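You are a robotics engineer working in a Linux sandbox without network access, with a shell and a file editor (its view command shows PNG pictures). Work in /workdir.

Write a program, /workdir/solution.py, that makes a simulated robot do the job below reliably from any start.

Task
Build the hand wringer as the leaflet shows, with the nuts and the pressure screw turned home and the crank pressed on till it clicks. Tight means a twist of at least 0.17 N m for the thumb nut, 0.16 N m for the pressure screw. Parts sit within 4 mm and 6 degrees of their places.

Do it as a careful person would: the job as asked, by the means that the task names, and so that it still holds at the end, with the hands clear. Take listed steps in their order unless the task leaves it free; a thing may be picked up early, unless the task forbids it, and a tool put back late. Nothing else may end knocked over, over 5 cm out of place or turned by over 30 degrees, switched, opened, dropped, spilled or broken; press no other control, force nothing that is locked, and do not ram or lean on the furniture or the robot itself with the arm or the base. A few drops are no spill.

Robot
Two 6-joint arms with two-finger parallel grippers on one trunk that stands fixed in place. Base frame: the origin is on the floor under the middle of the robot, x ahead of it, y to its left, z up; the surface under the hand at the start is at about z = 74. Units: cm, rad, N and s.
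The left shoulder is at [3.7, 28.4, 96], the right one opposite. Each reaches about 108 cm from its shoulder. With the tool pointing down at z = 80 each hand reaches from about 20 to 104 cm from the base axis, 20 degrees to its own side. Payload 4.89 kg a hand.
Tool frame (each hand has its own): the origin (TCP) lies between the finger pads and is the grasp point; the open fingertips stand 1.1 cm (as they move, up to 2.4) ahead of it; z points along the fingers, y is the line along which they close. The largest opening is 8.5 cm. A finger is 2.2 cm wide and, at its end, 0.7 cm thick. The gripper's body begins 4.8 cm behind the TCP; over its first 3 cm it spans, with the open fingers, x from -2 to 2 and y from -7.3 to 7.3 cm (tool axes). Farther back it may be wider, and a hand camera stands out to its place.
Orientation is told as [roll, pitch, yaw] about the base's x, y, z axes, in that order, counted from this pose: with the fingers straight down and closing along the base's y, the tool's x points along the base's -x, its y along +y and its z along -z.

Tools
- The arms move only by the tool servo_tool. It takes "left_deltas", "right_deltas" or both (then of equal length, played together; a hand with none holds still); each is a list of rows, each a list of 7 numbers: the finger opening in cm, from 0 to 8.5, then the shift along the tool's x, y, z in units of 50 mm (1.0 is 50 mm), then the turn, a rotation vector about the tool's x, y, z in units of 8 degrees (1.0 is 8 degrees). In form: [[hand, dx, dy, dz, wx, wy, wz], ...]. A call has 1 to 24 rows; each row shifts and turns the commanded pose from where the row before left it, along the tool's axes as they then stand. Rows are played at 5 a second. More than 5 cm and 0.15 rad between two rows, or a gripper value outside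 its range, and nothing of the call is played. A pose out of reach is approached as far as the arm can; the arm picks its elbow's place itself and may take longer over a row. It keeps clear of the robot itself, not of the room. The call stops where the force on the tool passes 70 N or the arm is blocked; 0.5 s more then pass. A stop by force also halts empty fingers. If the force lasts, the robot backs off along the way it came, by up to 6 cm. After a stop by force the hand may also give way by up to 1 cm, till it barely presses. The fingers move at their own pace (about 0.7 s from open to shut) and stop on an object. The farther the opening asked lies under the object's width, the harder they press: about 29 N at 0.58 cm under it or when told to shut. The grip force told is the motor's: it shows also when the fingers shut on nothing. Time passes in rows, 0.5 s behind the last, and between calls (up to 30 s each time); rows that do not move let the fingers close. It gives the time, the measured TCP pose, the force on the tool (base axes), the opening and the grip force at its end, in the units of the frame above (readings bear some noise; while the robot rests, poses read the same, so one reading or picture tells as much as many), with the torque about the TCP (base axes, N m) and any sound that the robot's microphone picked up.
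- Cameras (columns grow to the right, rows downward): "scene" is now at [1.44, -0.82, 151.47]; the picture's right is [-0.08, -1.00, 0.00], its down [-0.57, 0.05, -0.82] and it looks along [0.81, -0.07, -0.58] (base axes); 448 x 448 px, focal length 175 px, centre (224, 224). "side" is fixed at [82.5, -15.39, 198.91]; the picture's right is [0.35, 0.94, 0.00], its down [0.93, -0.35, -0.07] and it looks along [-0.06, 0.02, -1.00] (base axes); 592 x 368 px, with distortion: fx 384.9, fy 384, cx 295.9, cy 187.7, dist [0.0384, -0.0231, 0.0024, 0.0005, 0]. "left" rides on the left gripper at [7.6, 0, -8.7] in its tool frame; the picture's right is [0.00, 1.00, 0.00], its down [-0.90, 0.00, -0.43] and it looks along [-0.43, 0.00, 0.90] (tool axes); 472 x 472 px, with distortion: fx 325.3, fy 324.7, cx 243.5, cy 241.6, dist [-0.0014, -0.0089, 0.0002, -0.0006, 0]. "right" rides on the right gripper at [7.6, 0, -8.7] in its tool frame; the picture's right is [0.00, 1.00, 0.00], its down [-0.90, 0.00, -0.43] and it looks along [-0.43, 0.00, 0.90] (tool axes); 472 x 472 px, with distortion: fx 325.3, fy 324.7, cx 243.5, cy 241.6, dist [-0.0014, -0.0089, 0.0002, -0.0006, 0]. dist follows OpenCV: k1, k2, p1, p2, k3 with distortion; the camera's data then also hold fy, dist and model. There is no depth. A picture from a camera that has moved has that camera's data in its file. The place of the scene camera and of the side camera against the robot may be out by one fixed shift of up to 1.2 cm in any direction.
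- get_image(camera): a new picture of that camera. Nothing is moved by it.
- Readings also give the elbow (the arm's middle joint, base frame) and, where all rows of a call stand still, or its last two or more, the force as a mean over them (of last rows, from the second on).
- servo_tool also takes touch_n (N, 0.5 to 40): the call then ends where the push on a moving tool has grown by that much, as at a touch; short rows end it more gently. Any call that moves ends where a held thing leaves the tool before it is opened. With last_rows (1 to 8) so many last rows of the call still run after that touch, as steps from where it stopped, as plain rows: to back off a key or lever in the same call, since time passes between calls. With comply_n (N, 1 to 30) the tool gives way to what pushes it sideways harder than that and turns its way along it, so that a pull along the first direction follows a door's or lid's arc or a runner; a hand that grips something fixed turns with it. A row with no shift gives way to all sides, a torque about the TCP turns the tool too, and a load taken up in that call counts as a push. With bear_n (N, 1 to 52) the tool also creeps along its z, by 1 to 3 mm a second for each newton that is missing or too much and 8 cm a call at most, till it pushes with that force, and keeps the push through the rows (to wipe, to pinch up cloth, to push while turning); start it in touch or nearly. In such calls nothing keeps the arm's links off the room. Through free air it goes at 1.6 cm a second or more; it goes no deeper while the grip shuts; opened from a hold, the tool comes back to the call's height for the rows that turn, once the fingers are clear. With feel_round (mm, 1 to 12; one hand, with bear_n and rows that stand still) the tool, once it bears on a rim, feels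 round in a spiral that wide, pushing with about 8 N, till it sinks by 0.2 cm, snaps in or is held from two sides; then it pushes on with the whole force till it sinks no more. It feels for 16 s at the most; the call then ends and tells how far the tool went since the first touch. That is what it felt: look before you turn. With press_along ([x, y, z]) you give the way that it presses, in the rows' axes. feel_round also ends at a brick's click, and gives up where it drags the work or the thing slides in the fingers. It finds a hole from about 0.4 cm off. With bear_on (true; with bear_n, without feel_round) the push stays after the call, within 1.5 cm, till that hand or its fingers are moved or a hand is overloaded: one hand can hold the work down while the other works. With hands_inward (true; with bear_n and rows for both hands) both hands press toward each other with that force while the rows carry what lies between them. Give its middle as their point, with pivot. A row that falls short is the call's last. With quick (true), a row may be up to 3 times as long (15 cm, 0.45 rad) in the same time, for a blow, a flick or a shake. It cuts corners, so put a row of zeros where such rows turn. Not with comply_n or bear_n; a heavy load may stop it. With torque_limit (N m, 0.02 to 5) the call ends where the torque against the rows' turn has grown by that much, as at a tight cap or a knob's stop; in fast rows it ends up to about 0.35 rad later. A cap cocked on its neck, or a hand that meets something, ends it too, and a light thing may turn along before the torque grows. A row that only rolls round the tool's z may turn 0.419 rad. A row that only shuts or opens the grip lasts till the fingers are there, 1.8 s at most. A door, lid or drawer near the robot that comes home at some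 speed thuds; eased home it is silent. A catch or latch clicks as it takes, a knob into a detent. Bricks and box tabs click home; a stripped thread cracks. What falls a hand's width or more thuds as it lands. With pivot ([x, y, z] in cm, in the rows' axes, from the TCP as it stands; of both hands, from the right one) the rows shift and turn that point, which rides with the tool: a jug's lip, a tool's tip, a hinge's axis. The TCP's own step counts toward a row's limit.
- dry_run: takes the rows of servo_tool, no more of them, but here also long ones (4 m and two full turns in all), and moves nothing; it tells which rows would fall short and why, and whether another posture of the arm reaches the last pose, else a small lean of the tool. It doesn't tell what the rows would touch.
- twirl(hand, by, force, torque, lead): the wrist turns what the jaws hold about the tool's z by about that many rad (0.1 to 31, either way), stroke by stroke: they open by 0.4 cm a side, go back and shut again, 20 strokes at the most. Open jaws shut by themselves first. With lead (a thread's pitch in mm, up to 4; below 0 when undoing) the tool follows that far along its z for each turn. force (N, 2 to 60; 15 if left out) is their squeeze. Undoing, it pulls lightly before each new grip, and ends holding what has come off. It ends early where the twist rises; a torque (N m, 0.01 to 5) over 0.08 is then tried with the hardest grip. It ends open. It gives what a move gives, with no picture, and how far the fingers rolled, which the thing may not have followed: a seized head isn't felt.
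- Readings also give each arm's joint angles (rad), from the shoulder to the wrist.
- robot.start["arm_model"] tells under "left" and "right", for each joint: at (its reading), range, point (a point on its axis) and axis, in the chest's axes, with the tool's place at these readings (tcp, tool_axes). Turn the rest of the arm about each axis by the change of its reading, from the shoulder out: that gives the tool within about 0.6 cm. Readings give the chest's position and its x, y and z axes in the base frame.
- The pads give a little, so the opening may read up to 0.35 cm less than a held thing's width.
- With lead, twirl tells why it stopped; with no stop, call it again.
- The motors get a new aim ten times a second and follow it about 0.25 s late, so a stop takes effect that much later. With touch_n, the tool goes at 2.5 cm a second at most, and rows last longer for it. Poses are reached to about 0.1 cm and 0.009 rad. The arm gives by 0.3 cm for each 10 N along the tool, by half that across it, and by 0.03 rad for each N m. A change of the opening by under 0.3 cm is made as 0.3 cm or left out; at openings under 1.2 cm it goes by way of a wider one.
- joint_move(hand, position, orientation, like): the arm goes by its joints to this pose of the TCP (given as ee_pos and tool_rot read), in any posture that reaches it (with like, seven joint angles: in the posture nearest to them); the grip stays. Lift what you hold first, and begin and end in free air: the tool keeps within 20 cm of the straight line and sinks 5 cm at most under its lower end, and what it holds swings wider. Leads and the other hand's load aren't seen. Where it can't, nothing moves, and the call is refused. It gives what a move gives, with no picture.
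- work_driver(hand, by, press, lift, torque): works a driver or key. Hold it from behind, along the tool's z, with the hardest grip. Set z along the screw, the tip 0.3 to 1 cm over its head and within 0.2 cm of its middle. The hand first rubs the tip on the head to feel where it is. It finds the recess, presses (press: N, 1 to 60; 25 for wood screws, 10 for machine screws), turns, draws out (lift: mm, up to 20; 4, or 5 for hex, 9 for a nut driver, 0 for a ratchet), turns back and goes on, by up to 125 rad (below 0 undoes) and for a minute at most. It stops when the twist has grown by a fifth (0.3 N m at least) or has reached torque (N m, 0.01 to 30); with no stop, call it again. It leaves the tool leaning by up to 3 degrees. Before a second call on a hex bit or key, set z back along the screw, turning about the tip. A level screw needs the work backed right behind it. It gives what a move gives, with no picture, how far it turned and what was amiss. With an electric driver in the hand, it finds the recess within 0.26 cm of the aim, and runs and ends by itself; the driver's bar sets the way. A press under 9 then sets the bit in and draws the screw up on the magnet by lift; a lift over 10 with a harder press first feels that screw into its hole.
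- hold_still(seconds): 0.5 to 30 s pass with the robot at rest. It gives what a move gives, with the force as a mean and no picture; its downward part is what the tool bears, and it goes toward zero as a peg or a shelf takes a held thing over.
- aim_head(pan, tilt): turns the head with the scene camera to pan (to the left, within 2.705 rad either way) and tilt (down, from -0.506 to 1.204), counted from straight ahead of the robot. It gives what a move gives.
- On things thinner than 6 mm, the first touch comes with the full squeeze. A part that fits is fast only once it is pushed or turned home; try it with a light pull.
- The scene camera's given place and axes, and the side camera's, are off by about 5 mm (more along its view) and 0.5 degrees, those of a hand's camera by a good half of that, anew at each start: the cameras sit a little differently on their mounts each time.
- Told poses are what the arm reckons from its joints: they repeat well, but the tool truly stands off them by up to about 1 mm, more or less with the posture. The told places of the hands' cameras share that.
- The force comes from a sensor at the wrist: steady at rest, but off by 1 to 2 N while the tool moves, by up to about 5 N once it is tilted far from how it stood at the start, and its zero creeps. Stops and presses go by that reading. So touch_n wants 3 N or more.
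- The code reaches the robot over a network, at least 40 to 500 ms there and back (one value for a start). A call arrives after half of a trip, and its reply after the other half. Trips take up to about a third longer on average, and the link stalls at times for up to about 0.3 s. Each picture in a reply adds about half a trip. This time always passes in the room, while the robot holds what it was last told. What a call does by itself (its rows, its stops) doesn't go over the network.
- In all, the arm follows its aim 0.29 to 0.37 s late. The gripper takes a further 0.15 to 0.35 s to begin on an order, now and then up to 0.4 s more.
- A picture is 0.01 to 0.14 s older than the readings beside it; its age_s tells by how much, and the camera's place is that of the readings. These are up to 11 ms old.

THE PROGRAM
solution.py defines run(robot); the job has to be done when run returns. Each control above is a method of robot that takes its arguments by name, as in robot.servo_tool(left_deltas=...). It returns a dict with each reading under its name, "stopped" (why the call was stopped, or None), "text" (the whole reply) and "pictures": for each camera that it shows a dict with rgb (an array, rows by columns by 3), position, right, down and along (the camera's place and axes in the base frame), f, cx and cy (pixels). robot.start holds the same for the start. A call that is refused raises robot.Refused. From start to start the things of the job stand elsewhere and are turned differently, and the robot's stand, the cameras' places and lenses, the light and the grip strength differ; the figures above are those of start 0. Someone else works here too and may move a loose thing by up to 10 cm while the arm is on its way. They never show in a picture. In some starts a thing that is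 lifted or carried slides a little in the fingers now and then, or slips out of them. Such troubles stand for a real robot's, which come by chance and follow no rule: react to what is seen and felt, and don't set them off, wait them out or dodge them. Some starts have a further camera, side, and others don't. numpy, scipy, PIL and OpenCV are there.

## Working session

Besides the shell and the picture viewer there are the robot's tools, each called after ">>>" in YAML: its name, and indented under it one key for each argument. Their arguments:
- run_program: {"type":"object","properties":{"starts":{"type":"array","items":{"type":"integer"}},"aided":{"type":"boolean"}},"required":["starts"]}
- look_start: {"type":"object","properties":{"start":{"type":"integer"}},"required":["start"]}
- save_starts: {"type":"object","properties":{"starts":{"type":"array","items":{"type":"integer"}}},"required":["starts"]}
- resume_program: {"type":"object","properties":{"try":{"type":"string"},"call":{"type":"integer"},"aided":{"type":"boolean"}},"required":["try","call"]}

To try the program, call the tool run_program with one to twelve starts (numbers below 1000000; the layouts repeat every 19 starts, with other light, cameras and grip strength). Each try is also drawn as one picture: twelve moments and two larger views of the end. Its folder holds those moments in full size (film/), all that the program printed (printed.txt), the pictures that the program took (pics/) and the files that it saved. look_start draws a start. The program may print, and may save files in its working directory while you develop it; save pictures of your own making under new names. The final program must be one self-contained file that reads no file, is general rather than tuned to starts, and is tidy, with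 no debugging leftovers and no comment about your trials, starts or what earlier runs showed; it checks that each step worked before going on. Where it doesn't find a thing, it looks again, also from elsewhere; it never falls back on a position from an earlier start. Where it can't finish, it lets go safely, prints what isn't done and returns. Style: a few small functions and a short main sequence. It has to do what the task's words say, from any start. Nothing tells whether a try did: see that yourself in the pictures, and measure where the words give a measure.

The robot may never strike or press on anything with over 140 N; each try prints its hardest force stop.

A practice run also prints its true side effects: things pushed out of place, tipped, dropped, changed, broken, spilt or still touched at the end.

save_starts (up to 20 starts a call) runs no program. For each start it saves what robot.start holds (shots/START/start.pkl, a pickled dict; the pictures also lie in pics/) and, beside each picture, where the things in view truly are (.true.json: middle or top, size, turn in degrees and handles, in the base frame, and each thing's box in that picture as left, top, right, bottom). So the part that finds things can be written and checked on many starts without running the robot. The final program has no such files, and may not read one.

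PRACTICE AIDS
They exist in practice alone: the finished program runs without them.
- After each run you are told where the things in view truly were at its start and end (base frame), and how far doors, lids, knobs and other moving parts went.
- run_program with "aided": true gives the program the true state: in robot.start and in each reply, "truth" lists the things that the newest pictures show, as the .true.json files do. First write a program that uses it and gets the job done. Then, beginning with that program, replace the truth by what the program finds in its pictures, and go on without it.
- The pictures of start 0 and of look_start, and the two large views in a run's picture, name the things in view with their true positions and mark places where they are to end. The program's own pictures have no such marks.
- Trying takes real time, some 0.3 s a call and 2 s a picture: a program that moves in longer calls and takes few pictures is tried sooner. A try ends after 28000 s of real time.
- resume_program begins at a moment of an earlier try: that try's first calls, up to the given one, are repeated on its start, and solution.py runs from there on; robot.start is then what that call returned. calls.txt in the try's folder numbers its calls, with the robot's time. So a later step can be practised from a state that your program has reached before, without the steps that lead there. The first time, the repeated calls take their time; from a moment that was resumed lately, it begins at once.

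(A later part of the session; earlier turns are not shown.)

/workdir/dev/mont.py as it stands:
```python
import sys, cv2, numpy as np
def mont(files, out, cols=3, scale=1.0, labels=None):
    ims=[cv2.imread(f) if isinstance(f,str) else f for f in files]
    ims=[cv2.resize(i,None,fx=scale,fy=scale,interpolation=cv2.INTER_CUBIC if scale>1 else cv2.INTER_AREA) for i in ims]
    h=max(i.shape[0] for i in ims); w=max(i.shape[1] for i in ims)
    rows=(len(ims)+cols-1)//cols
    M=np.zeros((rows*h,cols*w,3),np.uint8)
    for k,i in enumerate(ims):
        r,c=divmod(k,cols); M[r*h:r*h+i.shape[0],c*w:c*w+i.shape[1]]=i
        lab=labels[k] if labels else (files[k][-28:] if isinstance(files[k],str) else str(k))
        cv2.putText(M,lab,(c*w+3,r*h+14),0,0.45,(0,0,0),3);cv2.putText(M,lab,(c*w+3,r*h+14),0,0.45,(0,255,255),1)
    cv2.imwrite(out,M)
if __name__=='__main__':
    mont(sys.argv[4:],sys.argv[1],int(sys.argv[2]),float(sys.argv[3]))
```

```bash
cd /workdir; cat src/f_handling.py
```

```text
# ---------------------------------------------------------------- planning how to carry a part

LEANS = (0, 0.2, -0.2, 0.4, -0.4, 0.6, -0.6, 0.8, -0.8, 1.0, -1.0, 1.17, -1.17)
SKEWS = (0, 0.2, -0.2, 0.4, -0.4, 0.6, -0.6)


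def span(width, skew):
    """The opening at which the pads meet a thing of this width that lies askew between them."""
    return (width + 2.0 * np.abs(np.sin(skew))) / np.cos(skew)


class Grip:
    """One way to take a part that lies at T: `tool` is the pose of the tool in the part's axes.

    The tool leans about the line along which it closes. That line may be turned by `skew` from the pinch's, and kept
    `level` where the pinch's line slants.
    """

    def __init__(self, hand, T, pinch, flip, lean, skew=0.0, level=False):
        point, axis, self.width = pinch
        point, across = apply(T, point), apply(spin(Z, skew), flip * T[:3, :3] @ axis)
        tips = max(point[2] - 0.8 - level * abs(across[2]) * self.width / 2, hand.bench.table + 0.12)
        across = unit(across * (1, 1, not level))
        tool = shift(*point[:2], tips + 0.8 * np.cos(lean) + 1.1 * abs(np.sin(lean)))
        tool[:3, :3] = np.array([unit(np.cross(across, Z)), across, unit(Z - across[2] * across)]).T
        self.hand, self.pinch, self.lean, self.skew = hand, pinch, lean, skew
        self.tool = inv(T) @ tool @ spin(Y, lean) @ DOWN @ shift(z=0.8 - fingertip(self.width))
        self.wide = min(8.5, span(self.width, skew) + 1.4)

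    def keep_off_table(self, T):
        """Draws the grip up as far as the fingertips need for laying the part down at this pose."""
        put = T @ self.tool
        lowest = apply(put, box((-1.1, 1.1), (0,), (fingertip(self.width),)))[:, 2].min()
        self.tool = inv(T) @ raised(put, np.clip(self.hand.bench.table + 0.12 - lowest, 0, 0.8))

    def suits(self, thing, T, others, need):
        """Whether the hand has room to take the thing so at this pose, and meets it with the pads alone."""
        way = [raised(T @ self.tool, height) for height in (0, 2, 5)]
        nearly_shut = hand_shape(round(self.width + 0.25, 1))
        return (self.hand.can_pass(way, self.wide, others + [(thing.shape, T)], need)
                and (self.skew or clearance([(nearly_shut, self.tool)], [(thing.shape, np.eye(4))]) > -0.03))


def alike(A, B):
    """Whether the fingers stand about the same at two poses of a tool."""
    return np.linalg.norm((A - B)[:2, 3]) < 1.2 and abs(A[:3, 1] @ B[:3, 1]) > 0.97 and A[:3, 2] @ B[:3, 2] > 0.95


def grips(bench, kind, T, skew=0.0):
    """The grips with which an arm can reach a part at this pose, each with its awkwardness."""
    for hand, pinch, flip, lean, level in itertools.product(bench.hands, kind.pinches, (1, -1), LEANS, (False, True)):
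        slant = abs(T[2, :3] @ pinch[1])
        if 0.08 * level <= slant < 0.6:
            grip, best = Grip(hand, T, pinch, flip, lean, skew, level), kind.pinches[0]
            cost = max(abs(lean), 2 * abs(lean) - 0.8) + 3 * slant + level
            cost += 0.1 * np.linalg.norm(pinch[0] - best[0]) + 1.5 * (pinch[2] != best[2])
            cost += strain(hand, T @ grip.tool) + strain(hand, raised(T @ grip.tool, 5))
            cost += 3 * sum(alike(T @ grip.tool, bump) for bump in bench.bumps)
            if cost < np.inf:
                yield cost, grip


class Aim:
    """Where a part is to go: the poses that will do, the way in (a shift back from them), and the tool's most tilt."""

    def __init__(self, goals, entry, tilt=1.2, offset=np.inf):
        self.goals, self.entry, self.tilt, self.offset = goals, entry, tilt, offset


def plan_carry(bench, thing, start, aim, skew=0.0):
    """The handiest grip that takes the thing up at the start and in to one of the goals, and that goal; or None."""
    options, others = [], bench.obstacles(thing)
    for cost, grip in grips(bench, thing.kind, start, skew):
        grip.keep_off_table(aim.goals[0])
        for goal in aim.goals if abs(grip.pinch[0][0]) < aim.offset else ():
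            put = goal @ grip.tool
            tilt = np.arccos(np.clip(-put[2, 2], -1, 1))
            if tilt < aim.tilt:
                awkward = max(tilt, 2 * tilt - 0.8) + 2.5 * np.arccos(min(1, goal[2, 2])) + 0.02 * gap(start, goal)[0]
                awkward += strain(grip.hand, put) + strain(grip.hand, shift(*aim.entry) @ put)
                options.append((cost + awkward, grip, goal))
    options = sorted((o for o in options if o[0] < np.inf), key=lambda o: o[0])
    takes = functools.cache(lambda grip, need: grip.suits(thing, start, others, need))
    for need in 0.3, 0.05:
        for _, grip, goal in options:
            way = [shift(*share * aim.entry) @ goal @ grip.tool for share in np.linspace(0, 1, 5)]
            if takes(grip, need) and grip.hand.can_pass(way, grip.width + 0.6, others, need):
                return grip, goal
    return None


def free_places(bench, thing, rest, near, avoid=(), tight=False):
    """Poses in which the thing can lie, in some spots near the given one: a few ever roomier ones, or many tight ones."""
    low = bench.rim.min(0) - 20
    free = cv2.fillConvexPoly(np.zeros((200, 200), np.uint8), np.int32(bench.rim - low), 1)
    for shape, T in [*bench.obstacles(thing), *avoid]:
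        outline = cv2.convexHull(np.int32(np.round(apply(T, shape.corners)[:, :2] - low)))
        cv2.polylines(cv2.fillConvexPoly(free, outline, 0), [outline], True, 0, 8 if shape.high[2] > 15 else 1)
    room, spots = cv2.distanceTransform(free, cv2.DIST_L2, 5), []
    footprints = [(turn, np.int32(np.round(apply(turn @ rest, thing.shape.probes)[:, :2]))) for turn in turns(Z, 8)]
    margin, needs = (1.5, [3] * 14) if tight else (3, range(4, 16, 2))
    for cell in sorted(np.argwhere(room > needs[0])[:, ::-1], key=lambda cell: np.linalg.norm(cell + low - near)):
        spot = shift(*(cell + low), bench.table)
        if (len(spots) < len(needs) and room[cell[1], cell[0]] > needs[len(spots)]
                and all(np.linalg.norm(cell - other) > 8 for other in spots)
                and min(Posture(hand.side, spot @ DOWN).stretch for hand in bench.hands) < 76):
            fitting = [turn for turn, cells in footprints if room[tuple((cells + cell).T[::-1])].min() > margin]
            spots += [cell] * bool(fitting)
            yield from (spot @ turn @ rest for turn in fitting)


def plan_stopover(bench, thing, aim, near, avoid, tight):
    """The first of the fewest carries, by way of free places, after which the thing can go to its aim, if it has one."""
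    groups, aims = [list(free_places(bench, thing, rest, near, avoid, tight)) for rest in thing.kind.rests
                    if thing.kind is not SCREW or abs(rest[2, 2]) < 0.5], [aim]
    for _ in range(3):
        handy = [[place for place in places if not aim or any(plan_carry(bench, thing, place, goal) for goal in aims)]
                 for places in groups]
        aims = [Aim(places, 4 * Z) for places in handy if places]
        for skew, goal in itertools.product(SKEWS, aims):
            carry = plan_carry(bench, thing, thing.pose, goal, skew)
            if carry:
                return carry
        groups = [[place for place in places if not any(place is P for P in good)] for places, good in zip(groups, handy)]
    return None


def apart(pair, T, others):
    """Whether two hands have room for their grips on a thing at this pose, also a little drawn back."""
    arms = [Posture(grip.hand.side, T @ grip.tool).joints for grip in pair]
    return np.linalg.norm(arms[0][:, None] - arms[1], axis=2).min() > 18 and all(
        grip.hand.can_pass([T @ grip.tool @ shift(z=-back) for back in (0, 7)], grip.wide, others, 3) for grip in pair)


def plan_handover(bench, thing, near):
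    """Two hands' grips that together set a long part upright, its pose as it changes hands, and its new place; or None."""
    others, upright = bench.obstacles(thing), thing.kind.rests[0]
    places = [P for tight in (False, True) for P in list(free_places(bench, thing, upright, near, tight=tight))[:8]]
    meetings = [pose((x, y, bench.table + 22), turn) for x, y in ((56, 0), (56, 20), (56, -20))
                for turn in Rotation.random(150, random_state=0).as_rotvec()]

    @functools.cache
    def strains(grip):
        return np.array([strain(grip.hand, T @ grip.tool) + 0.5 * (T[2, :3] @ grip.tool[:3, 2]) for T in meetings])

    def suitable(T):
        return [(cost, grip) for cost, grip in grips(bench, thing.kind, T)
                if abs(grip.pinch[0][0]) < 3.5 and abs(grip.lean) < 0.7 and grip.suits(thing, T, others, 0.05)]

    firsts = suitable(thing.pose)
    for place in places if firsts else ():
        pairs = [(a + b, first, second) for a, first in firsts for b, second in suitable(place) if first.hand is not second.hand]
        for _, *pair in sorted(pairs, key=lambda pair: pair[0]):
            if clearance(*([(hand_shape(round(grip.wide, 1)), grip.tool @ shift(z=-back)) for back in (0, 3)] for grip in pair)) > 0.4:
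                total = sum(map(strains, pair))
                for k in np.argsort(total)[:20]:
                    T = meetings[k]
                    if total[k] < 1 and apart(pair, T, others) and clearance([(thing.shape, T)], others) > 2.5:
                        return *pair, T, place
    return None


# ---------------------------------------------------------------- picking up and putting down

ON_TABLE = np.array([0.3, 0.3, 0.03, 0.002, 0.002, 0.06])
IN_THE_AIR = 0.25, 0.25, 0.25, 0.02, 0.02, 0.06
STEADY = 0.12, 0.12, 0.08, 0.002, 0.002, 0.015
FIRMLY_HELD = 0.07, 0.04, 0.07, 0.01, 0.012, 0.015
LOOSELY_HELD = 0.35, 0.06, 0.35, 0.02, 0.12, 0.04


def sight(bench, thing, views, spread):
    """Fits a thing that should be near its last known pose."""
    T = bench.place_of(thing)
    spread = np.array(spread) * np.r_[[1] * 5, min(1, 4 / thing.shape.radius)]
    fit = Fit([(view, thing.shape) for view in views], T, shift(*T[:3, 3]), spread, bench.obstacles(thing))
    note("sight", thing.kind.name, fit.step.round(3), round(fit.score, 2), round(fit.evidence), fmt(fit.pose), 'ends', round(fit.end_score, 2), round(getattr(fit, 'end_length', 0)))  # dev
    show(thing.kind.name, views[-1], [(thing.shape, fit.pose)], others=bench.obstacles(thing))  # dev
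    return fit


def sight_frame(bench, *views):
    """The frame's pose as these views have it."""
    fit = sight(bench, bench.frame, views, STEADY)
    if fit.evidence > 40 and fit.score < 0.2:
        raise Trouble("the frame isn't where it was", bench.frame)
    bench.frame.pose = between(bench.frame.pose, fit.pose, 0.5)
    return fit.pose


def sight_held(hand, view):
    """Finds how the held thing now sits between the fingers, which it may have slid in. Tells whether it could."""
    thing, pads = hand.held, view.tool @ shift(z=fingertip(view.opening) - 0.8)
    firm, loose = (Fit([(view, thing.shape)], view.tool @ hand.hold, pads, s) for s in (FIRMLY_HELD, LOOSELY_HELD))
    fit = loose if loose.score > firm.score + 0.08 else firm
    note("held", thing.kind.name, *[(f.step.round(2).tolist(), round(f.score, 2)) for f in (firm, loose)], "SLID" * (fit is loose))  # dev
    show("held", view, [(thing.shape, fit.pose)])  # dev
    if fit.score > 0.15:
        thing.pose, hand.hold = fit.pose, inv(view.tool) @ fit.pose
    return fit.score > 0.15


def short_of(hand, goal, way):
    return (goal[:3, 3] - hand.pose[:3, 3]) @ way


def approach(hand, goal, thing, way=-Z):
    """Brings the open fingers to a thing along a direction, feeling for anything in their way."""
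    before = shift(*-2 * way) @ goal
    stopped = hand.play(line(hand.aim, before, 0.5) + line(before, goal, 0.5), touch_n=6)
    if stopped and short_of(hand, goal, way) > 0.3:
        hand.move(shift(*-4 * way) @ hand.aim)
        hand.bench.bumps.append(goal)
        raise Trouble(f"the fingers touched something on the way to the {thing.kind.name}", thing)


def close_on(hand, take, grip, thing, way=-Z):
    """Brings the open fingers round a thing and shuts them on it."""
    approach(hand, take, thing, way)
    hand.gripped = hand.grip(grip.width - 1.0)
    if not max(0.25, grip.width - 0.6) < hand.gripped < span(grip.width, grip.skew) + 0.3:
        hand.grip(min(8.5, max(grip.wide, hand.gripped + 0.7)))
        hand.move(shift(*-5 * way) @ hand.aim)
        raise Trouble(f"the fingers missed the {thing.kind.name}", thing)


def spot(bench, hand, thing, spread):
    """Measures where a loose thing lies, with the hand that is about to take it."""
    fit = sight(bench, thing, [hand.look()], spread)
    if fit.score < 0.21 or fit.end_score < 0.17:
        raise Trouble(f"the {thing.kind.name} isn't where it was", thing)
    thing.pose = fit.pose


def pick(bench, thing, grip):
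    """Takes a loose thing up, after one look at the whole of it and a last one from just above it."""
    hand = grip.hand
    hand.travel(hand.within_reach(raised(thing.pose @ grip.tool, 6 + 0.5 * thing.shape.radius)), grip.wide)
    spot(bench, hand, thing, ON_TABLE)
    approach(hand, raised(thing.pose @ grip.tool, 3), thing)
    spot(bench, hand, thing, ON_TABLE / 2)
    close_on(hand, thing.pose @ grip.tool, grip, thing)
    skews, point = np.linspace(0, grip.skew, 9), apply(thing.pose, grip.pinch[0])
    turned = grip.skew - skews[np.argmin(np.abs(span(grip.width, skews) - 0.15 - hand.gripped))]
    hand.held, hand.hold = thing, inv(hand.pose) @ pose(point, turned * Z) @ shift(*-point) @ thing.pose
    hand.move(raised(hand.aim, 4), 1.0)


def let_go(hand, away, seat=None):
    """Opens the fingers a little and draws them away by a shift."""
    thing, hand.held = hand.held, None
    thing.seat = seat
    hand.grip(hand.reading("opening") + 0.8)
    hand.move(shift(*away) @ hand.aim, 1.5, touch_n=10)


def put_down(bench, hand, place):
    """Sets the held thing down on the table."""
    thing = hand.held
    hand.travel(raised(place @ inv(hand.hold), 4))
    sight_held(hand, hand.look())
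    target = place @ inv(hand.hold)
    hand.move(raised(target, 1.5), 0.6, touch_n=5) or hand.move(raised(target, -0.3), 0.2, touch_n=4)
    if short_of(hand, target, -Z) > 0.8:
        hand.move(raised(hand.aim, 4))
        raise Trouble(f"something is in the way of putting the {thing.kind.name} down")
    let_go(hand, 5 * Z)
    thing.pose = place


def hand_over(bench, thing, first, second, meeting, place):
    """Takes a part up with one hand, passes it to the other and sets it down."""
    giver, taker = first.hand, second.hand
    note("handover", thing.kind.name, giver.name, first.pinch, first.lean, second.pinch, second.lean, fmt(meeting))  # dev
    pick(bench, thing, first)
    giver.travel(meeting @ inv(giver.hold))
    sight_held(giver, giver.look())
    taker.travel(thing.pose @ second.tool @ shift(z=-6), second.wide, alone=False)
    spot(bench, taker, thing, IN_THE_AIR)
    close_on(taker, thing.pose @ second.tool, second, thing, taker.aim[:3, 2])
    taker.held, taker.hold = thing, inv(taker.pose) @ thing.pose
    let_go(giver, -7 * giver.aim[:3, 2])
    put_down(bench, taker, place)


def move_aside(bench, thing, aim, near, avoid=()):
    """Sets a part down at a better place. Tells whether a hand could get at it."""
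    carry = plan_stopover(bench, thing, aim, near, avoid, False) or plan_stopover(bench, thing, aim, near, avoid, True)
    if carry:
        note("stopover", thing.kind.name, carry[0].hand.name, (carry[0].lean, carry[0].skew), fmt(thing.pose), "->", fmt(carry[1]))  # dev
        pick(bench, thing, carry[0])
        put_down(bench, carry[0].hand, carry[1])
    return bool(carry)


def rearrange(bench, thing, aim):
    """Helps a part on that no grip takes to its aim: turns it over, moves it, or moves a part that hems it in."""
    here = apply(thing.pose, thing.shape.centre)[:2]
    near = 55, 0.7 * aim.goals[0][1, 3] + 0.3 * here[1]
    plan = thing.kind in (PAN, SPRING, BRIDGE) and thing.pose[2, 2] < 0.5 and plan_handover(bench, thing, near)
    if plan:
        hand_over(bench, thing, *plan)
    elif not move_aside(bench, thing, aim, near):
        gaps = {other: clearance([(other.shape, other.pose)], [(thing.shape, thing.pose)], 7) for other in bench.loose(*PARTS)}
        room = [(Shape([box(*zip(thing.shape.low - 5, thing.shape.high + 5))], step=5), thing.pose)]
        if not any(move_aside(bench, other, None, other.pose[:2, 3], room)
                   for other in sorted(gaps, key=gaps.get) if other is not thing and gaps[other] < 7):
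            raise Trouble(f"no hand can get at the {thing.kind.name}", thing)


def fetch(bench, kind, aim):
    """Picks up a part with a grip that can take it to its aim, if need be after setting it down on the way."""
    for _ in range(5):
        if not bench.loose(kind):
            search(bench, kind, bench.frame.pose[:2, 3])
        things = sorted(bench.loose(kind), key=lambda thing: gap(thing.pose, aim.goals[0])[0])
        for thing in things:
            carry = plan_carry(bench, thing, thing.pose, aim)
            if carry:
                note("carry", kind.name, carry[0].hand.name, carry[0].lean, carry[0].pinch[0], fmt(carry[1] @ carry[0].tool))  # dev
                pick(bench, thing, carry[0])
                return carry[0].hand, carry[1]
        rearrange(bench, things[0], aim)
    raise Trouble(f"no grip takes the {kind.name} to its place")


def press(hand, goal, way, limit, done):
    """Pushes toward the goal, step by step, till `done` or the force passes the limit. Gives the distance left."""
    idle, left = hand.reading("wrist_force"), short_of(hand, goal, way)
    for _ in range(45):
        before, step = left, np.clip(left, 0.25, 1.0 if limit > 30 else 0.25)
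        stopped = hand.play([shift(*way * step * share) @ hand.aim for share in (0.5, 1)])
        left, force = short_of(hand, goal, way), (idle - hand.reading("wrist_force")) @ way
        note("   press", round(left, 2), (hand.reading("wrist_force") - idle).round(1))  # dev
        if stopped or force > limit or left < -0.6 or done(left, before - left, force):
            break
    return left


def bottomed(left, headway, force):
    return left < 0.3 and headway < 0.1 and force > 6


def empty_hand(bench, hand):
    """Puts what the hand holds down on a free spot."""
    thing = hand.held
    rest = thing.shape.resting(turn_of(laid_flat(bench, thing.kind, thing.pose)))
    for tight in False, True:
        places = free_places(bench, thing, rest, thing.pose[:2, 3] - (15, 0), tight=tight)
        for place in sorted((P for P in places if strain(hand, P @ inv(hand.hold)) < 3), key=lambda P: gap(P, rest)[1])[:6]:
            with contextlib.suppress(Trouble):
                if hand.held:
                    return put_down(bench, hand, place)
    raise Trouble(f"the {thing.kind.name} couldn't be put down", None if hand.held else thing)


def recover(bench, trouble):
    """After a trouble: frees the hands and brings what is known up to date."""
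    for hand in bench.hands:
        hand.aim = hand.pose
        if hand.held:
            empty_hand(bench, hand)
    if trouble.thing in bench.loose(*PARTS):
        look_again(bench, trouble.thing)
    elif bench.frame:
        find_frame(bench)


def insist(bench, step, *arguments):
    """Does a step; after any trouble it tidies up and tries again, a few times."""
    trouble = None
    for _ in range(8):
        try:
            if trouble:
                recover(bench, trouble)
            return step(bench, *arguments)
        except bench.robot.Refused as refusal:
            trouble = Trouble(f"a move was refused ({refusal})")
        except Trouble as new:
            trouble = new
        print(f"Trouble: {trouble}.")
        note("TROUBLE", trouble, bench.reply["time_s"])  # dev
    raise trouble
```

```bash
cd /workdir; cat src/g_frame.py src/h_steps.py src/i_main.py
```

```text
# ---------------------------------------------------------------- bringing the frame within easy reach

NUT_SEATS = [shift(11.2 * x, 2.45 * y, 20.4) for x, y in ((1, 1), (-1, -1), (-1, 1), (1, -1))]


def tipped_board(side, tilt):
    """The pose of a feed board on its pins while it is still tipped up about its outer edge."""
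    return shift(0, 8.15 * side, 8.3) @ spin(X, -side * tilt) @ shift(y=-2.1 * side)


def handy(bench, F, fixtures, margin):
    """Whether the hands can do the steps that reach farthest with the frame at this pose."""
    places = [raised(seat, 5) for seat in NUT_SEATS] + [shift(z=27)]
    places += [shift(0, 2 * side, 4.5) @ tipped_board(side, 0.28) for side in (1, -1)]
    return clearance([(WORK_ROOM, F)], fixtures) > margin - 0.5 and all(
        any(Posture(hand.side, T).stretch < 78.7 - margin and hand.can_pass([T], 5.0, fixtures, 1 + margin)
            for hand in bench.hands for T in (F @ place @ turn @ DOWN for turn in HALF_TURNS)) for place in places)


def plan_move(bench):
    """The nearest handy pose of the frame, the room needed to get there, and the parts that lie in that room."""
    start, parts, best = bench.frame.pose, bench.loose(*PARTS), None
    fixtures = [(thing.shape, thing.pose) for thing in bench.loose(LEAFLET, CRADLE, STAND)]
    spare = [min(1.0, clearance([(FRAME.shape, start)], [fixture]) - 0.2) for fixture in fixtures]
    for move in sorted(itertools.product(np.arange(0, -26, -2), np.arange(-10, 11, 2)), key=np.linalg.norm):
        F, length = shift(*move) @ start, np.linalg.norm(move)
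        if (best is None or length < best[0]) and handy(bench, F, fixtures, min(length, 1.2)):
            swept = [(FRAME.shape, T) for T in line(start, F, 1.5)]
            if all(clearance(swept, [fixture], 1.0) >= need for fixture, need in zip(fixtures, spare)):
                blocking = [part for part in parts if length and (clearance(swept, [(part.shape, part.pose)]) < 1.0
                                                                  or clearance(swept[-1:], [(part.shape, part.pose)]) < 2.0)]
                if best is None or length + 5 * len(blocking) < best[0]:
                    best = length + 5 * len(blocking), F, swept + [(WORK_ROOM, F)], blocking
    if best is None:
        raise Trouble("there is no place on the table where the frame is within reach")
    return best[1:]


def frame_grips(bench, F):
    """For each hand a grip on one of the frame's two nearest brackets that also serves at the pose F."""
    start, found = bench.frame.pose, {}
    nearest = sorted(FRAME.pinches, key=lambda pinch: apply(start, pinch[0])[0])[:2]
    built = [(FRAME.shape, np.eye(4))] + [(thing.shape, thing.seat) for thing in bench.things if thing.seat is not None]
    others = [(thing.shape, thing.pose) for thing in bench.loose(LEAFLET, CRADLE, STAND, *PARTS)]
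    for hand, pinch in zip(bench.hands, sorted(nearest, key=lambda pinch: -apply(start, pinch[0])[1])):
        options = [Grip(hand, start, pinch, flip, lean) for flip in (1, -1) for lean in LEANS]
        options = [grip for grip in options if all(
            hand.can_pass([raised(T @ grip.tool, height) for height in (0, 2, 5)], grip.wide,
                          others + [(shape, T @ seat) for shape, seat in built], 0.2)
            for T in (start, F))]
        found[hand] = sorted(options, key=lambda grip: abs(grip.lean) + sum(strain(hand, T @ grip.tool) for T in (start, F)))
    for pair in itertools.product(*found.values()):
        bodies = [[(hand_shape(grip.wide), start @ grip.tool)] for grip in pair]
        if clearance(*bodies) > 2 and all(grip.hand.can_pass([start @ grip.tool], grip.wide, body, 1)
                                          for grip, body in zip(pair, bodies[::-1])):
            return pair
    raise Trouble("the two hands can't get hold of the frame")


def wheel_frame(bench, F):
    """Lifts the frame's near side a little with both hands, draws it to the pose F and lets it down."""
    frame, pair = bench.frame, frame_grips(bench, F)
    for grip in pair:
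        grip.hand.travel(raised(frame.pose @ grip.tool, 5), grip.wide, alone=grip is pair[0])
    takes = [sight_frame(bench, grip.hand.look()) @ grip.tool for grip in pair]
    try:
        for grip, take in zip(pair, takes):
            close_on(grip.hand, take, grip, frame)
        near = (pair[0].pinch[0] + pair[1].pinch[0]) * (0.5, 0.5, 0)
        edge = -np.sign(near) * (13.0, 6.5, 0)
        tipped = pose(edge, unit(np.cross(near, Z)) * 0.8 / np.linalg.norm(near - edge)) @ shift(*-edge)
        stops = [frame.pose, frame.pose @ tipped, F @ tipped, F]
        holds = {grip.hand: inv(frame.pose) @ grip.hand.aim for grip in pair}
        for A, B in zip(stops, stops[1:]):
            if bench.play({hand: [T @ hold for T in line(A, B, 0.4)] for hand, hold in holds.items()}):
                raise Trouble("the frame met something on its way", frame)
            frame.pose = B
    finally:
        for grip in pair:
            grip.hand.grip(grip.wide)
        bench.play({hand: [raised(hand.aim, height) for height in (1, 2, 3, 4, 5)] for hand in bench.hands})


def place_frame(bench):
    """Sees to it that the frame stands where the hands can do all steps, moving parts out of its way first."""
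    for _ in range(len(PARTS)):
        F, room, blocking = plan_move(bench)
        note("frame plan", fmt(bench.frame.pose), "->", fmt(F), [t.kind.name for t in blocking])  # dev
        if gap(F, bench.frame.pose)[0] < 1:
            return
        for part in blocking:
            if not move_aside(bench, part, None, part.pose[:2, 3], room):
                raise Trouble(f"no hand can get the {part.kind.name} out of the frame's way", part)
        wheel_frame(bench, F)
        find_frame(bench)
    raise Trouble("the frame doesn't stay where it is put")


# ---------------------------------------------------------------- the steps of the leaflet

SLOT_MOUTH, SCREW_START, NUT_START = 18.58, 20.2, 21.0
SCREW_PITCH, TIGHT = 0.4, 0.25
SEATED = 0.1, 0.1, 0.25, 0.02, 0.02, 0.02
STANDING = 0.15, 0.15, 0.25, 0.05, 0.05, 0.2


def line_up(bench, hand, seat, back):
    """Holds the part off its seat by a shift, looks at both, and gives the tool's pose that seats it."""
    hand.travel(shift(*back) @ bench.frame.pose @ seat @ inv(hand.hold))
    view = hand.look()
    if not sight_held(hand, view):
        raise Trouble(f"the {hand.held.kind.name} sits askew in the fingers")
    return sight_frame(bench, view) @ seat @ inv(hand.hold)


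def bring(bench, kind, seats, entry, slack=0.3, hover=1.5 * Z, **limits):
    """Fetches a part and lowers it onto one of the seats. Gives the hand, which still holds it, and that seat."""
    goals = [bench.frame.pose @ seat @ turn for seat in seats for turn in kind.alike]
    back = inv(bench.frame.pose)
    hand, goal = fetch(bench, kind, Aim(goals, entry * Z, **limits))
    for aside, force in (0, 10), (0, 20), (0.2, 10), (-0.2, 10), (0.35, 20), (-0.35, 20):
        target = line_up(bench, hand, back @ goal, entry * Z + hover)
        target = shift(*aside * unit(np.cross(target[:3, 1], Z))) @ target
        hand.move(raised(target, entry), 1.0)
        hand.move(raised(target, 0.6), 0.3, touch_n=4) or hand.move(raised(target, -0.3), 0.12, touch_n=4)
        left = short_of(hand, target, -Z)
        if left > slack:
            left = press(hand, target, -Z, force, lambda left, *_: left < slack / 2)
            hand.move(hand.pose)
        note("brought", kind.name, aside, round(left, 2))  # dev
        if left < slack:
            return hand, back @ goal
        hand.move(raised(target, entry), 1.0)
    raise Trouble(f"the {kind.name} doesn't go in")


def confirm(bench, hand, thing):
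    """Looks whether a part sits on its seat, in doubt from two more sides. If not, it counts as loose again."""
    views = [hand.look()]
    truth(bench, thing)  # dev
    for _ in range(2):
        views = views or close_views(bench, bench.place_of(thing)[:3, 3])
        sight_frame(bench, *views)
        fit = sight(bench, thing, views, SEATED)
        if fit.score > 0.25 and np.linalg.norm(fit.step[:3]) < 0.45 and np.linalg.norm(fit.step[3:5]) < 0.09:
            return
        views = None
    thing.pose, thing.seat = fit.pose, None
    raise Trouble(f"the {thing.kind.name} doesn't sit right", thing)


def fit_part(bench, kind, seat, entry):
    if not bench.part_at(kind, seat):
        hand, seat = bring(bench, kind, [seat], entry, offset=4)
        let_go(hand, (entry + 1) * Z, seat)
        confirm(bench, hand, bench.part_at(kind, seat))


def start_bearing(bench, kind, seat):
    """Sets a bearing into its slot, as far as it slides freely while the hand has room."""
    hand, mouth = bring(bench, kind, [raised(seat, SLOT_MOUTH - seat[2, 3])], 2.2, 0.35)
    others, fingers, top = bench.obstacles(hand.held), hand_shape(hand.width + 0.8), hand.pose[2, 3]
    way = list(itertools.takewhile(lambda T: clearance([(fingers, T)], others) > 0.05,
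                                   line(hand.aim, raised(hand.aim, seat[2, 3] - SLOT_MOUTH), 0.2)))
    if way and not bench.reply["stopped"]:
        hand.play(way, touch_n=4)
    sunk = top - hand.pose[2, 3]
    note("bearing sank", round(sunk, 2), len(way))  # dev
    let_go(hand, (sunk + 3) * Z, raised(mouth, -sunk))


def poke(point, yaw, lean, opening):
    """The pose of a leaning tool whose lowest fingertip edge is at the point."""
    return pose(point, yaw * Z) @ spin(Y, lean) @ DOWN @ shift(1.1 * np.sign(lean), 0, -fingertip(opening))


def push_bearing(bench, thing, seat):
    """Pushes a bearing down its slot with the fingertips, one finger on either side of a post."""
    opening, floor = 2.35, thing.shape.high[2] - 0.6 * (thing.kind is not TOP)
    drop, others, options = thing.seat[2, 3] - seat[2, 3], bench.obstacles(thing), []
    above = max(drop + 1.5, 22.5 - seat[2, 3] - floor)
    for hand, yaw, lean in itertools.product(bench.hands, (PI / 2, -PI / 2), (1.0, -1.0, 1.12, -1.12)):
        tool = seat @ poke((0, -0.2 * np.sign(yaw * lean), floor), yaw, lean, opening)
        way = [raised(bench.frame.pose @ tool, height) for height in np.linspace(0, above, 8)]
        if hand.can_pass(way, opening, others, 0.0):
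            cost = abs(lean) + strain(hand, way[0]) + strain(hand, way[-1]) + 0.01 * gap(hand.aim, way[-1])[0]
            options.append((cost, hand, tool))
    if not options:
        raise Trouble(f"no hand can get at the {thing.kind.name}")
    _, hand, tool = min(options, key=lambda option: option[0])
    note("poke", hand.name, fmt(tool), len(options))  # dev
    hand.travel(raised(bench.frame.pose @ tool, above), opening)
    target = sight_frame(bench, hand.look()) @ tool
    hand.move(raised(target, drop + 0.6), 0.5, touch_n=5)
    left = press(hand, target, -Z, 60, bottomed)
    thing.seat = raised(seat, left * (left > 0.4))
    hand.move(raised(hand.pose, 2), 1.0)
    sight(bench, thing, [hand.look()], SEATED)  # dev
    truth(bench, thing)  # dev
    hand.move(raised(target, above), 1.5)
    if abs(left) > 0.4:
        raise Trouble(f"the {thing.kind.name} doesn't come to rest where it should")


def fit_bearing(bench, kind, seat):
    if not bench.part_at(kind, seat):
        start_bearing(bench, kind, seat)
    push_bearing(bench, bench.part_at(kind, seat), seat)


def twirl_nut(bench, hand, by):
    """Turns the nut between the fingers by up to that angle. Gives how far it went, and whether it got tight."""
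    axis, rolled = hand.aim, 0.0
    while rolled < abs(by) - 1:
        bench.reply = bench.robot.twirl(hand=hand.name, by=float(np.sign(by) * min(31, abs(by) - rolled)),
                                        lead=float(np.sign(by)), torque=TIGHT)
        more, stopped = abs(bench.reply["fingers rolled"]), bench.reply["stopped"]
        hand.aim, hand.opening, rolled = hand.pose, float(hand.reading("opening")), rolled + more
        note("twirl", stopped, round(rolled, 1), bench.reply["time_s"], (hand.pose[:3, 3] - axis[:3, 3]).round(2), bench.reply.get("heard"))  # dev
        if stopped or more < 0.5:
            return rolled, "twist" in str(stopped)
        hand.move(pose((*axis[:2, 3], hand.aim[2, 3]), (yaw_of(hand.aim) - yaw_of(axis)) * Z) @ pose(turn=turn_of(axis)))
    return rolled, False


def fit_nut(bench, seat):
    if bench.part_at(NUT, seat):
        return
    hand, start = bring(bench, NUT, [raised(seat, NUT_START - seat[2, 3])], 2.2, 0.35, tilt=0.1)
    nut, hand.held = hand.held, None
    rolled, tight = twirl_nut(bench, hand, 70)
    if not tight or rolled < 25:
        twirl_nut(bench, hand, -rolled - 2)
        hand.held = nut
        hand.gripped = hand.grip(NUT.pinches[0][2] - 1.0)
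        hand.move(raised(hand.aim, 3), 0.5)
        raise Trouble("the thumb nut didn't run home")
    nut.seat = raised(start, seat[2, 3] - NUT_START)
    hand.move(raised(hand.aim, 3), 1.0)
    confirm(bench, hand, nut)


def over_bar(bench, hand, screw):
    """The tool's pose that takes the standing screw by the ends of its bar, with the wrist rolled well back."""
    T = bench.place_of(screw) @ pose(5.21 * Z, PI / 2 * Z) @ DOWN @ shift(z=0.6 - fingertip(5.2))
    roll = Posture(hand.side, T).roll
    return T @ spin(Z, wrap(roll + 0.35, PI) - 0.35 - roll)


def wind(hand, angle, step, **options):
    """Rolls the tool clockwise by the angle and follows the screw's thread."""
    angles = np.linspace(0, angle, 2 + int(angle / step))[1:]
    return hand.play([hand.aim @ pose(SCREW_PITCH * a / (2 * PI) * Z, a * Z) for a in angles] + [], **options)


def screw_stroke(bench, hand, screw, slowly):
    """Gives the screw up to half a turn. Tells whether it is tight."""
    take = over_bar(bench, hand, screw)
    back = Posture(hand.side, take).roll - Posture(hand.side, hand.aim).roll
    hand.play(line(hand.aim, hand.aim @ spin(Z, back / 2), swing=0.4) + line(hand.aim @ spin(Z, back / 2), hand.aim @ spin(Z, back), swing=0.4))
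    hand.move(take, 0.5, touch_n=6)
    idle, first, tight = hand.reading("torque")[2], Posture(hand.side, hand.aim).roll, False
    if abs(hand.grip(4.0) - 5.2) > 0.4:
        hand.grip(6.6)
        raise Trouble("the fingers missed the bar of the pressure screw")
    if wind(hand, 1.3 - first, 0.05 if slowly else 0.13, torque_limit=0.1):
        for _ in range(15):
            wind(hand, 0.025, 0.01)
            tight = hand.reading("torque")[2] - idle > TIGHT
            if tight:
                break
    turned = Posture(hand.side, hand.pose).roll - first
    screw.seat = screw.seat @ pose(-SCREW_PITCH * turned / (2 * PI) * Z, -turned * Z)
    hand.grip(6.5)
    return tight


def fit_screw(bench, seat):
    """Stands the pressure screw in the bridge's hole and turns it home by its bar."""
    if not bench.part_at(SCREW, seat):
        hand, start = bring(bench, SCREW, [raised(seat, SCREW_START - seat[2, 3])], 2.0, 0.15)
        let_go(hand, -4 * hand.aim[:3, 2], raised(start, -0.25))
    screw = bench.part_at(SCREW, seat)
    hand = min(bench.hands, key=lambda hand: strain(hand, raised(over_bar(bench, hand, screw), 3)))
    hand.travel(raised(over_bar(bench, hand, screw), 3), 6.6)
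    view = hand.look()
    sight_frame(bench, view)
    fit = sight(bench, screw, [view], STANDING)
    if fit.score < 0.2:
        screw.pose, screw.seat = bench.place_of(screw), None
        raise Trouble("the pressure screw doesn't stand in its hole", screw)
    screw.seat = pose(screw.seat[:3, 3], yaw_of(inv(bench.frame.pose) @ fit.pose) * Z)
    tight = any(screw_stroke(bench, hand, screw, screw.seat[2, 3] < seat[2, 3] + 0.6) for _ in range(14))
    hand.move(raised(hand.aim, 3), 1.0)
    note("screw", tight, fmt(screw.seat))  # dev
    screw.seat[2, 3] = seat[2, 3]
    if not tight:
        raise Trouble("the pressure screw doesn't get tight")
    confirm(bench, hand, screw)


def fit_board(bench, side):
    """Hooks a feed board over its pins, tipped so that the hand clears the rollers, and lets it down."""
    seat = shift(0, 6.2 * side, 8.25)
    if not bench.part_at(BOARD, seat):
        hand, _ = bring(bench, BOARD, [tipped_board(side, tilt) for tilt in (0.24, 0.28, 0.32)], 1.8, 0.35,
                        hover=2 * side * bench.frame.pose[:3, 1] + 1.2 * Z, offset=4)
        let_go(hand, -4 * hand.aim[:3, 2], seat)
        confirm(bench, hand, bench.part_at(BOARD, seat))


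def press_crank(bench, hand, seat):
    """Pushes the held crank onto the shaft. Tells whether it clicked."""
    out = bench.frame.pose[:3, 0]
    for aside in np.array([(0, 0), (0, 0), (0.2, 0), (-0.2, 0), (0, 0.2), (0, -0.2)]):
        target = line_up(bench, hand, shift(0, *aside) @ seat, 3 * out)
        hand.move(shift(*2.4 * out) @ target, 1.0)
        hand.move(shift(*0.6 * out) @ target, 0.15, touch_n=4)
        if press(hand, target, -out, 14, lambda left, *_: left < 1.0) < 1.0:
            press(hand, target, -out, 50, lambda *_: "snap" in str(bench.reply.get("heard")))
        clicked = "snap" in str(bench.reply.get("heard"))
        hand.move(hand.pose)
        if clicked:
            return True
        hand.move(shift(*3 * out) @ target, 0.4, touch_n=15)
    return False


def fit_crank(bench, seat):
    if not bench.part_at(CRANK, seat):
        F = bench.frame.pose
        hand, goal = fetch(bench, CRANK, Aim([F @ seat @ turn for turn in CRANK.alike], 3 * F[:3, 0], offset=1))
        if not press_crank(bench, hand, inv(F) @ goal):
            raise Trouble("the crank doesn't click onto the shaft")
        note("crank released at", fmt(inv(bench.frame.pose) @ hand.held.pose))  # dev
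        let_go(hand, -5 * hand.aim[:3, 2], seat)


def hang_crank(bench):
    """Takes the crank's handle between the fingers for a moment, so that it comes to hang straight down."""
    crank = next(thing for thing in bench.things if thing.kind is CRANK)
    T, obstacles = bench.place_of(crank), bench.obstacles()
    options = [Grip(hand, T, CRANK_HANDLE, flip, lean) for hand in bench.hands for flip in (1, -1) for lean in LEANS]
    options = [grip for grip in options if grip.hand.can_pass([raised(T @ grip.tool, h) for h in (0, 4, 8)], 7, obstacles, 0.3)]
    if not options:
        raise Trouble("no hand can get at the crank's handle")
    grip = min(options, key=lambda grip: abs(grip.lean) + strain(grip.hand, T @ grip.tool))
    hand, grip.wide = grip.hand, 7.0
    hand.travel(raised(T @ grip.tool, 8), grip.wide)
    view = hand.look()
    Fit2 = Fit([(view, crank.shape)], T, T, (0.1, 0.1, 0.1, 0.15, 0.02, 0.02), bench.obstacles(crank)); note("crank hangs", Fit2.step.round(2), Fit2.score)  # dev
    close_on(hand, sight_frame(bench, view) @ crank.seat @ grip.tool, grip, crank)
    hand.grip(4.0)
    hand.move(raised(hand.aim, 8), 1.5)
    Fit2 = Fit([(hand.look(), crank.shape)], T, T, (0.1, 0.1, 0.1, 0.15, 0.02, 0.02), bench.obstacles(crank)); note("crank hangs", Fit2.step.round(2), Fit2.score)  # dev


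# ---------------------------------------------------------------- the job

def get_ready(bench):
    """Lifts the hands clear of the table, parks them and calibrates their cameras."""
    for hand in bench.hands:
        hand.move(hand.within_reach(raised(hand.aim, max(0, bench.table + 38 - hand.aim[2, 3]))))
        hand.park()
        if not hand.calibrate():
            raise Trouble(f"the {hand.name} camera doesn't make out its fingers")


def clear_hands(bench):
    for hand in bench.hands:
        hand.aim = hand.pose
        if hand.held:
            empty_hand(bench, hand)
    for hand in sorted(bench.hands, key=lambda hand: abs(hand.aim[1, 3])):
        hand.park()


STEPS = [
    ("checking the cameras", get_ready),
    ("finding the parts", survey),
    ("finding the frame's front", find_front),
    ("drip pan", fit_part, PAN, shift(z=1.55), 3.0),
    *[("bronze bearing", fit_bearing, BRONZE, shift(x, 0, 7.0)) for x in (11.2, -11.2)],
    ("drive roller", fit_part, DRIVE_ROLLER, shift(z=8.8), 12.5),
    *[("middle bearing", fit_bearing, MIDDLE, shift(x, 0, 8.85)) for x in (11.2, -11.2)],
    ("top roller", fit_part, TOP_ROLLER, shift(z=12.65), 9.0),
    *[("top bearing", fit_bearing, TOP, shift(x, 0, 12.7)) for x in (11.2, -11.2)],
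    ("leaf spring", fit_part, SPRING, shift(z=14.45), 7.5),
    ("thrust cup", fit_part, CUP, shift(z=17.05), 1.5),
    ("bridge", fit_part, BRIDGE, shift(z=19.2), 3.3),
    ("setting the frame within reach", place_frame),
    *[("thumb nut", fit_nut, seat) for seat in NUT_SEATS],
    ("pressure screw", fit_screw, shift(z=18.43)),
    *[("feed board", fit_board, side) for side in (1, -1)],
    ("crank", fit_crank, shift(15.35, 0, 8.8)),
    ("hanging the crank straight", hang_crank),
]


def run(robot):
    bench, done = Bench(robot), 0
    try:
        for _, step, *arguments in STEPS:
            insist(bench, step, *arguments)
            done += 1
            save(bench, done)  # dev
        print("The wringer is built.")
    except Trouble:
        print("Not done: " + ", ".join(name for name, *_ in STEPS[done:]) + ".")
    with contextlib.suppress(Trouble):
        insist(bench, clear_hands)
```

```bash
cd /workdir; cat dev/lib.py; cat dev/chk.py; cat dev/par.sh; cat dev/tmp/ff.py | head -60; ls runs | tr '\n' ' '; du -sh runs; df -h /workdir | tail -1
```

```text
"loads src/*.py into this namespace + dev helpers"
import glob,json,sys,pickle,time,os
sys.path.insert(0,'/workdir/dev')
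for _f in sorted(glob.glob('/workdir/src/*.py')): exec(compile(open(_f).read(),_f,'exec'))
from mont import mont
def load(path):
    path=path.replace('.png','')
    d=json.load(open(path+'.json')); d['rgb']=cv2.imread(path+'.png')[:,:,::-1].copy(); return d
def told(p):
    T=shift(*p['position']);T[:3,:3]=Rotation.from_matrix(np.array([p[k] for k in ('right','down','along')]).T).as_matrix();return T
def draw(view,items,s=4,pad=14,others=(),size=600,crop=True):
    "items: [(shape,T)]"
    uvs=[view.project(apply(T,sh.points[[k for k in view.edges(sh,T,others) if sh.length[k]>0]])).reshape(-1,2) for sh,T in items]
    uv=np.vstack(uvs) if uvs else np.zeros((0,2))
    H,W=view.rgb.shape[:2]
    lo,hi=(np.maximum(uv.min(0)-pad,0).astype(int),np.minimum(uv.max(0)+pad,(W-1,H-1)).astype(int)) if crop and len(uv) else (np.zeros(2,int),np.array((W,H)))
    s=min(s,size/max(hi-lo))
    im=cv2.resize(view.rgb[lo[1]:hi[1],lo[0]:hi[0],::-1].astype(np.uint8),None,fx=s,fy=s,interpolation=cv2.INTER_CUBIC)
    for uv,c in zip(uvs,[(255,0,255),(255,255,0),(0,0,255),(0,255,0),(255,0,0)]*9):
        for p in (uv-lo+.5)*s-.5: cv2.circle(im,tuple(np.round(p*8).astype(int)),5,c,-1,cv2.LINE_AA,3)
    return cv2.rotate(im,cv2.ROTATE_180)
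def at(x,y,z,deg): return pose((x,y,z),(0,0,np.radians(deg)))
def fmt(T): return '%s %s'%(T[:3,3].round(2),np.degrees(Rotation.from_matrix(T[:3,:3]).as_euler('xyz')).round(1))
LOG=None
def note(*a):
    global LOG
    if LOG is None: LOG=open('log.txt' if 'runs' in os.getcwd() else os.devnull,'a')
    print(*a,file=LOG,flush=True)
def log(hand,n,options):
    r=hand.bench.reply;e=hand.pose[:3,3]-hand.aim[:3,3]
    note('  %6.1f %s %d rows %s at %s err %s F %s T %s open %.2f/%.2f grip %.0f %s %s'%(r['time_s'],hand.name[0],n,options or '',hand.pose[:3,3].round(2),e.round(2),hand.reading('wrist_force'),hand.reading('torque'),hand.reading('opening'),hand.opening,hand.reading('grasp_force'),(r['stopped'] or '')[:75],
       {k:v for k,v in r.items() if k not in ('text','pictures','truth','stopped','time_s','arm_model') and not k.startswith(('left_','right_','chest','head','left j','right j'))} or ''))
VIEWS=[0]
def log_view(hand,view):
    VIEWS[0]+=1;view.number=VIEWS[0]
    os.makedirs('views',exist_ok=True)
    pickle.dump(dict(rgb=view.rgb.astype(np.uint8),f=view.focal[0],fy=view.focal[1],cx=view.middle[0],cy=view.middle[1],dist=view.dist,pose=view.pose,tool=view.tool,opening=view.opening,hand=hand.name,mount=hand.mount),open('views/%03d.pk'%view.number,'wb'))
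    note('  view',view.number,hand.name,'tool-vs-reading',(inv(hand.pose)@view.tool)[:3,3].round(3),turn_of(inv(hand.pose)@view.tool).round(4))
def load_view(path,bench=None):
    d=pickle.load(open(path,'rb'));v=View(d,d['pose'],[(hand_shape(round(d['opening'],1),False),d['tool'])]);v.tool,v.opening,v.hand,v.number=d['tool'],d['opening'],d['hand'],int(path[-6:-3])
    if bench: v.hand=bench.hands[d['hand']=='right']
    return v
def show(name,view,items,**kw):
    os.makedirs('over',exist_ok=True);cv2.imwrite('over/%03d_%s.jpg'%(view.number,name),draw(view,items,**kw))
def ortho(view,T,xs,ys,ppc=60,grid=True):
    "rectify plane z=0 of T; grid every cm"
    x=np.arange(xs[0],xs[1],1/ppc);y=np.arange(ys[1],ys[0],-1/ppc)
    P=np.stack([*np.meshgrid(x,y),np.zeros((len(y),len(x)))],-1)
    im=cv2.remap(view.rgb,view.project(apply(T,P)).astype(np.float32),None,cv2.INTER_CUBIC).clip(0,255).astype(np.uint8)[:,:,::-1].copy()
    if grid:
        for a in np.arange(np.ceil(xs[0]*2)/2,xs[1],.5):
            for b in np.arange(np.ceil(ys[0]*2)/2,ys[1],.5):
                cv2.circle(im,(int(round((a-xs[0])*ppc)),int(round((ys[1]-b)*ppc))),2 if a%1==0 and b%1==0 else 1,(0,0,255) if a==0 or b==0 else (255,255,0),-1)
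    return im

def truth(bench,thing=None):
    "dev: true place of a seated thing in the true frame's axes"
    if 'truth' not in bench.robot.start: return
    seen=bench.reply.get('truth') or []
    note('TRUTH',[(o['name'],o['centre'],o['yaw'],o['tilt']) for o in seen if thing is None or o['name'] in (thing.kind.name,'wringer frame')])
def save(bench,tag):
    d=dict(things=[(t.kind.name,t.pose,t.seat) for t in bench.things],mounts=[h.mount for h in bench.hands],told=[h.told_mount for h in bench.hands],gains=[h.gain for h in bench.hands],rim=bench.rim,
           hands=[(h.aim,h.opening) for h in bench.hands],time=bench.reply['time_s'],views=VIEWS[0])
    if 'runs' in os.getcwd(): pickle.dump(d,open('state_%s.pk'%tag,'wb'))
    note('=== saved',tag,'time',bench.reply['time_s'])
def restore(robot,path):
    d=pickle.load(open(path,'rb'));K={k.name:k for k in globals().values() if isinstance(k,Kind)}
    robot.start.setdefault('pictures',{})
    for h in ('left','right'):
        if h not in robot.start['pictures']: robot.start['pictures'][h]=robot.get_image(camera=h)['pictures'][h]
    b=Bench(robot)
    for n,T,s in d['things']:
        b.things.append(Thing(K[n],T));b.things[-1].seat=s
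    b.frame=b.loose(FRAME)[0];b.rim=d['rim']
    for h,g in zip(b.hands,d.get('gains',(1,1))): h.gain=g
    for h,m,t,(aim,o) in zip(b.hands,d['mounts'],d['told'],d['hands']):
        h.mount,h.told_mount,h.opening=m,t,o
    return b
"compare surveyed state with shots truth"
exec(open('/workdir/dev/lib.py').read())
N={'wringer frame':'frame','top bridge':'bridge'}
for run in sys.argv[1:]:
    s=int(run.split('start')[1].strip('/'))%19
    d=pickle.load(open(run+'/state_3.pk','rb'));tr={}
    for f in glob.glob('shots/%d/pics/*.true.json'%s):
        for o in json.load(open(f))['things']: tr[(o['name'],*o['centre'])]=o
    K={k.name:k for k in globals().values() if isinstance(k,Kind)};out=[]
    for o in tr.values():
        n=N.get(o['name'],o['name'])
        if n not in K: continue
        c=[(np.linalg.norm(apply(T,K[n].shape.centre)[:2]-o['centre'][:2]),T) for m,T,_ in d['things'] if m==n]
        e,T=min(c,key=lambda c:c[0],default=(99,None))
        if e>.45: out.append('%s %.1f'%(n,e))
        if n=='frame': out.append('frame yaw err %.1f'%np.degrees(wrap(yaw_of(T)-np.radians(o['yaw']))))
    miss=[k.name for k in K.values() if k.count!=sum(m==k.name for m,_,_ in d['things'])]
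    log=open(run+'/log.txt').read()
    print(s,out,'MISSING',miss,[l for l in log.splitlines() if l.startswith(('lettering','TROUBLE'))],'min merit',sorted((float(l.split('[')[0].split()[-1]),l.split()[2]) for l in log.splitlines() if l.startswith('found'))[:2])
#!/bin/bash
# par.sh script args... : run script once per arg, 2 at a time, outputs kept together
s=$1; shift
printf '%s\n' "$@" | OMP_NUM_THREADS=1 OPENBLAS_NUM_THREADS=1 xargs -P2 -I{} sh -c "python3 $s {} > /tmp/par_\$\$.txt 2>&1; cat /tmp/par_\$\$.txt; rm /tmp/par_\$\$.txt"
exec(open('/workdir/dev/lib.py').read())
import types
def offline(run,state):
    R=types.SimpleNamespace(start=pickle.load(open('/workdir/shots/0/start.pkl','rb')))
    return restore(R,'/workdir/runs/%s/state_%d.pk'%(run,state))
if __name__=='__main__':
  b=offline('029_start10',12)
  for ns in (187,188),(189,190):
    views=[load_view('/workdir/runs/029_start10/views/%03d.pk'%n,b) for n in ns]
    T=b.frame.pose
    for sp in [0.6, 0.6, 0.03, 0.001, 0.001, 0.03],STEADY:
        for vs in views,views[:1],views[1:]:
            f=Fit([(v,FRAME.shape) for v in vs],T,T,sp,b.obstacles(b.frame),5);print(round(f.score,2),round(f.evidence),f.step.round(3))
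002_start0 003_start1 004_start1 005_start1 006_start1 007_start1 008_start1 009_start1 010_start1 011_start1 012_start1 013_start1 014_start1 015_start1 016_start1 017_start1 018_start1 019_start1 020_start1 021_start1 022_start1 023_start0 023_start16 023_start18 023_start2 023_start6 023_start8 024_start0 024_start1 024_start10 024_start3 024_start4 024_start5 024_start6 024_start7 024_start8 024_start9 025_start11 025_start12 025_start13 025_start14 025_start15 025_start16 025_start17 025_start18 025_start2 026_start0 026_start1 026_start15 026_start2 026_start6 026_start8 027_start1 028_start0 028_start10 028_start14 028_start15 028_start4 028_start6 029_start10 029_start11 029_start12 029_start13 029_start14 029_start16 029_start17 029_start3 029_start4 029_start5 029_start7 029_start9 030_start0 030_start1 030_start2 031_start0 031_start1 031_start16 031_start17 031_start2 031_start3 031_start4 031_start5 031_start6 031_start7 031_start8 031_start9 032_start19 032_start21 032_start25 032_start26 032_start27 032_start29 032_start30 032_start33 032_start34 032_start35 032_start36 032_start37 7.7G	runs
/dev/vda        252G  9.2G   72G  12% /
```

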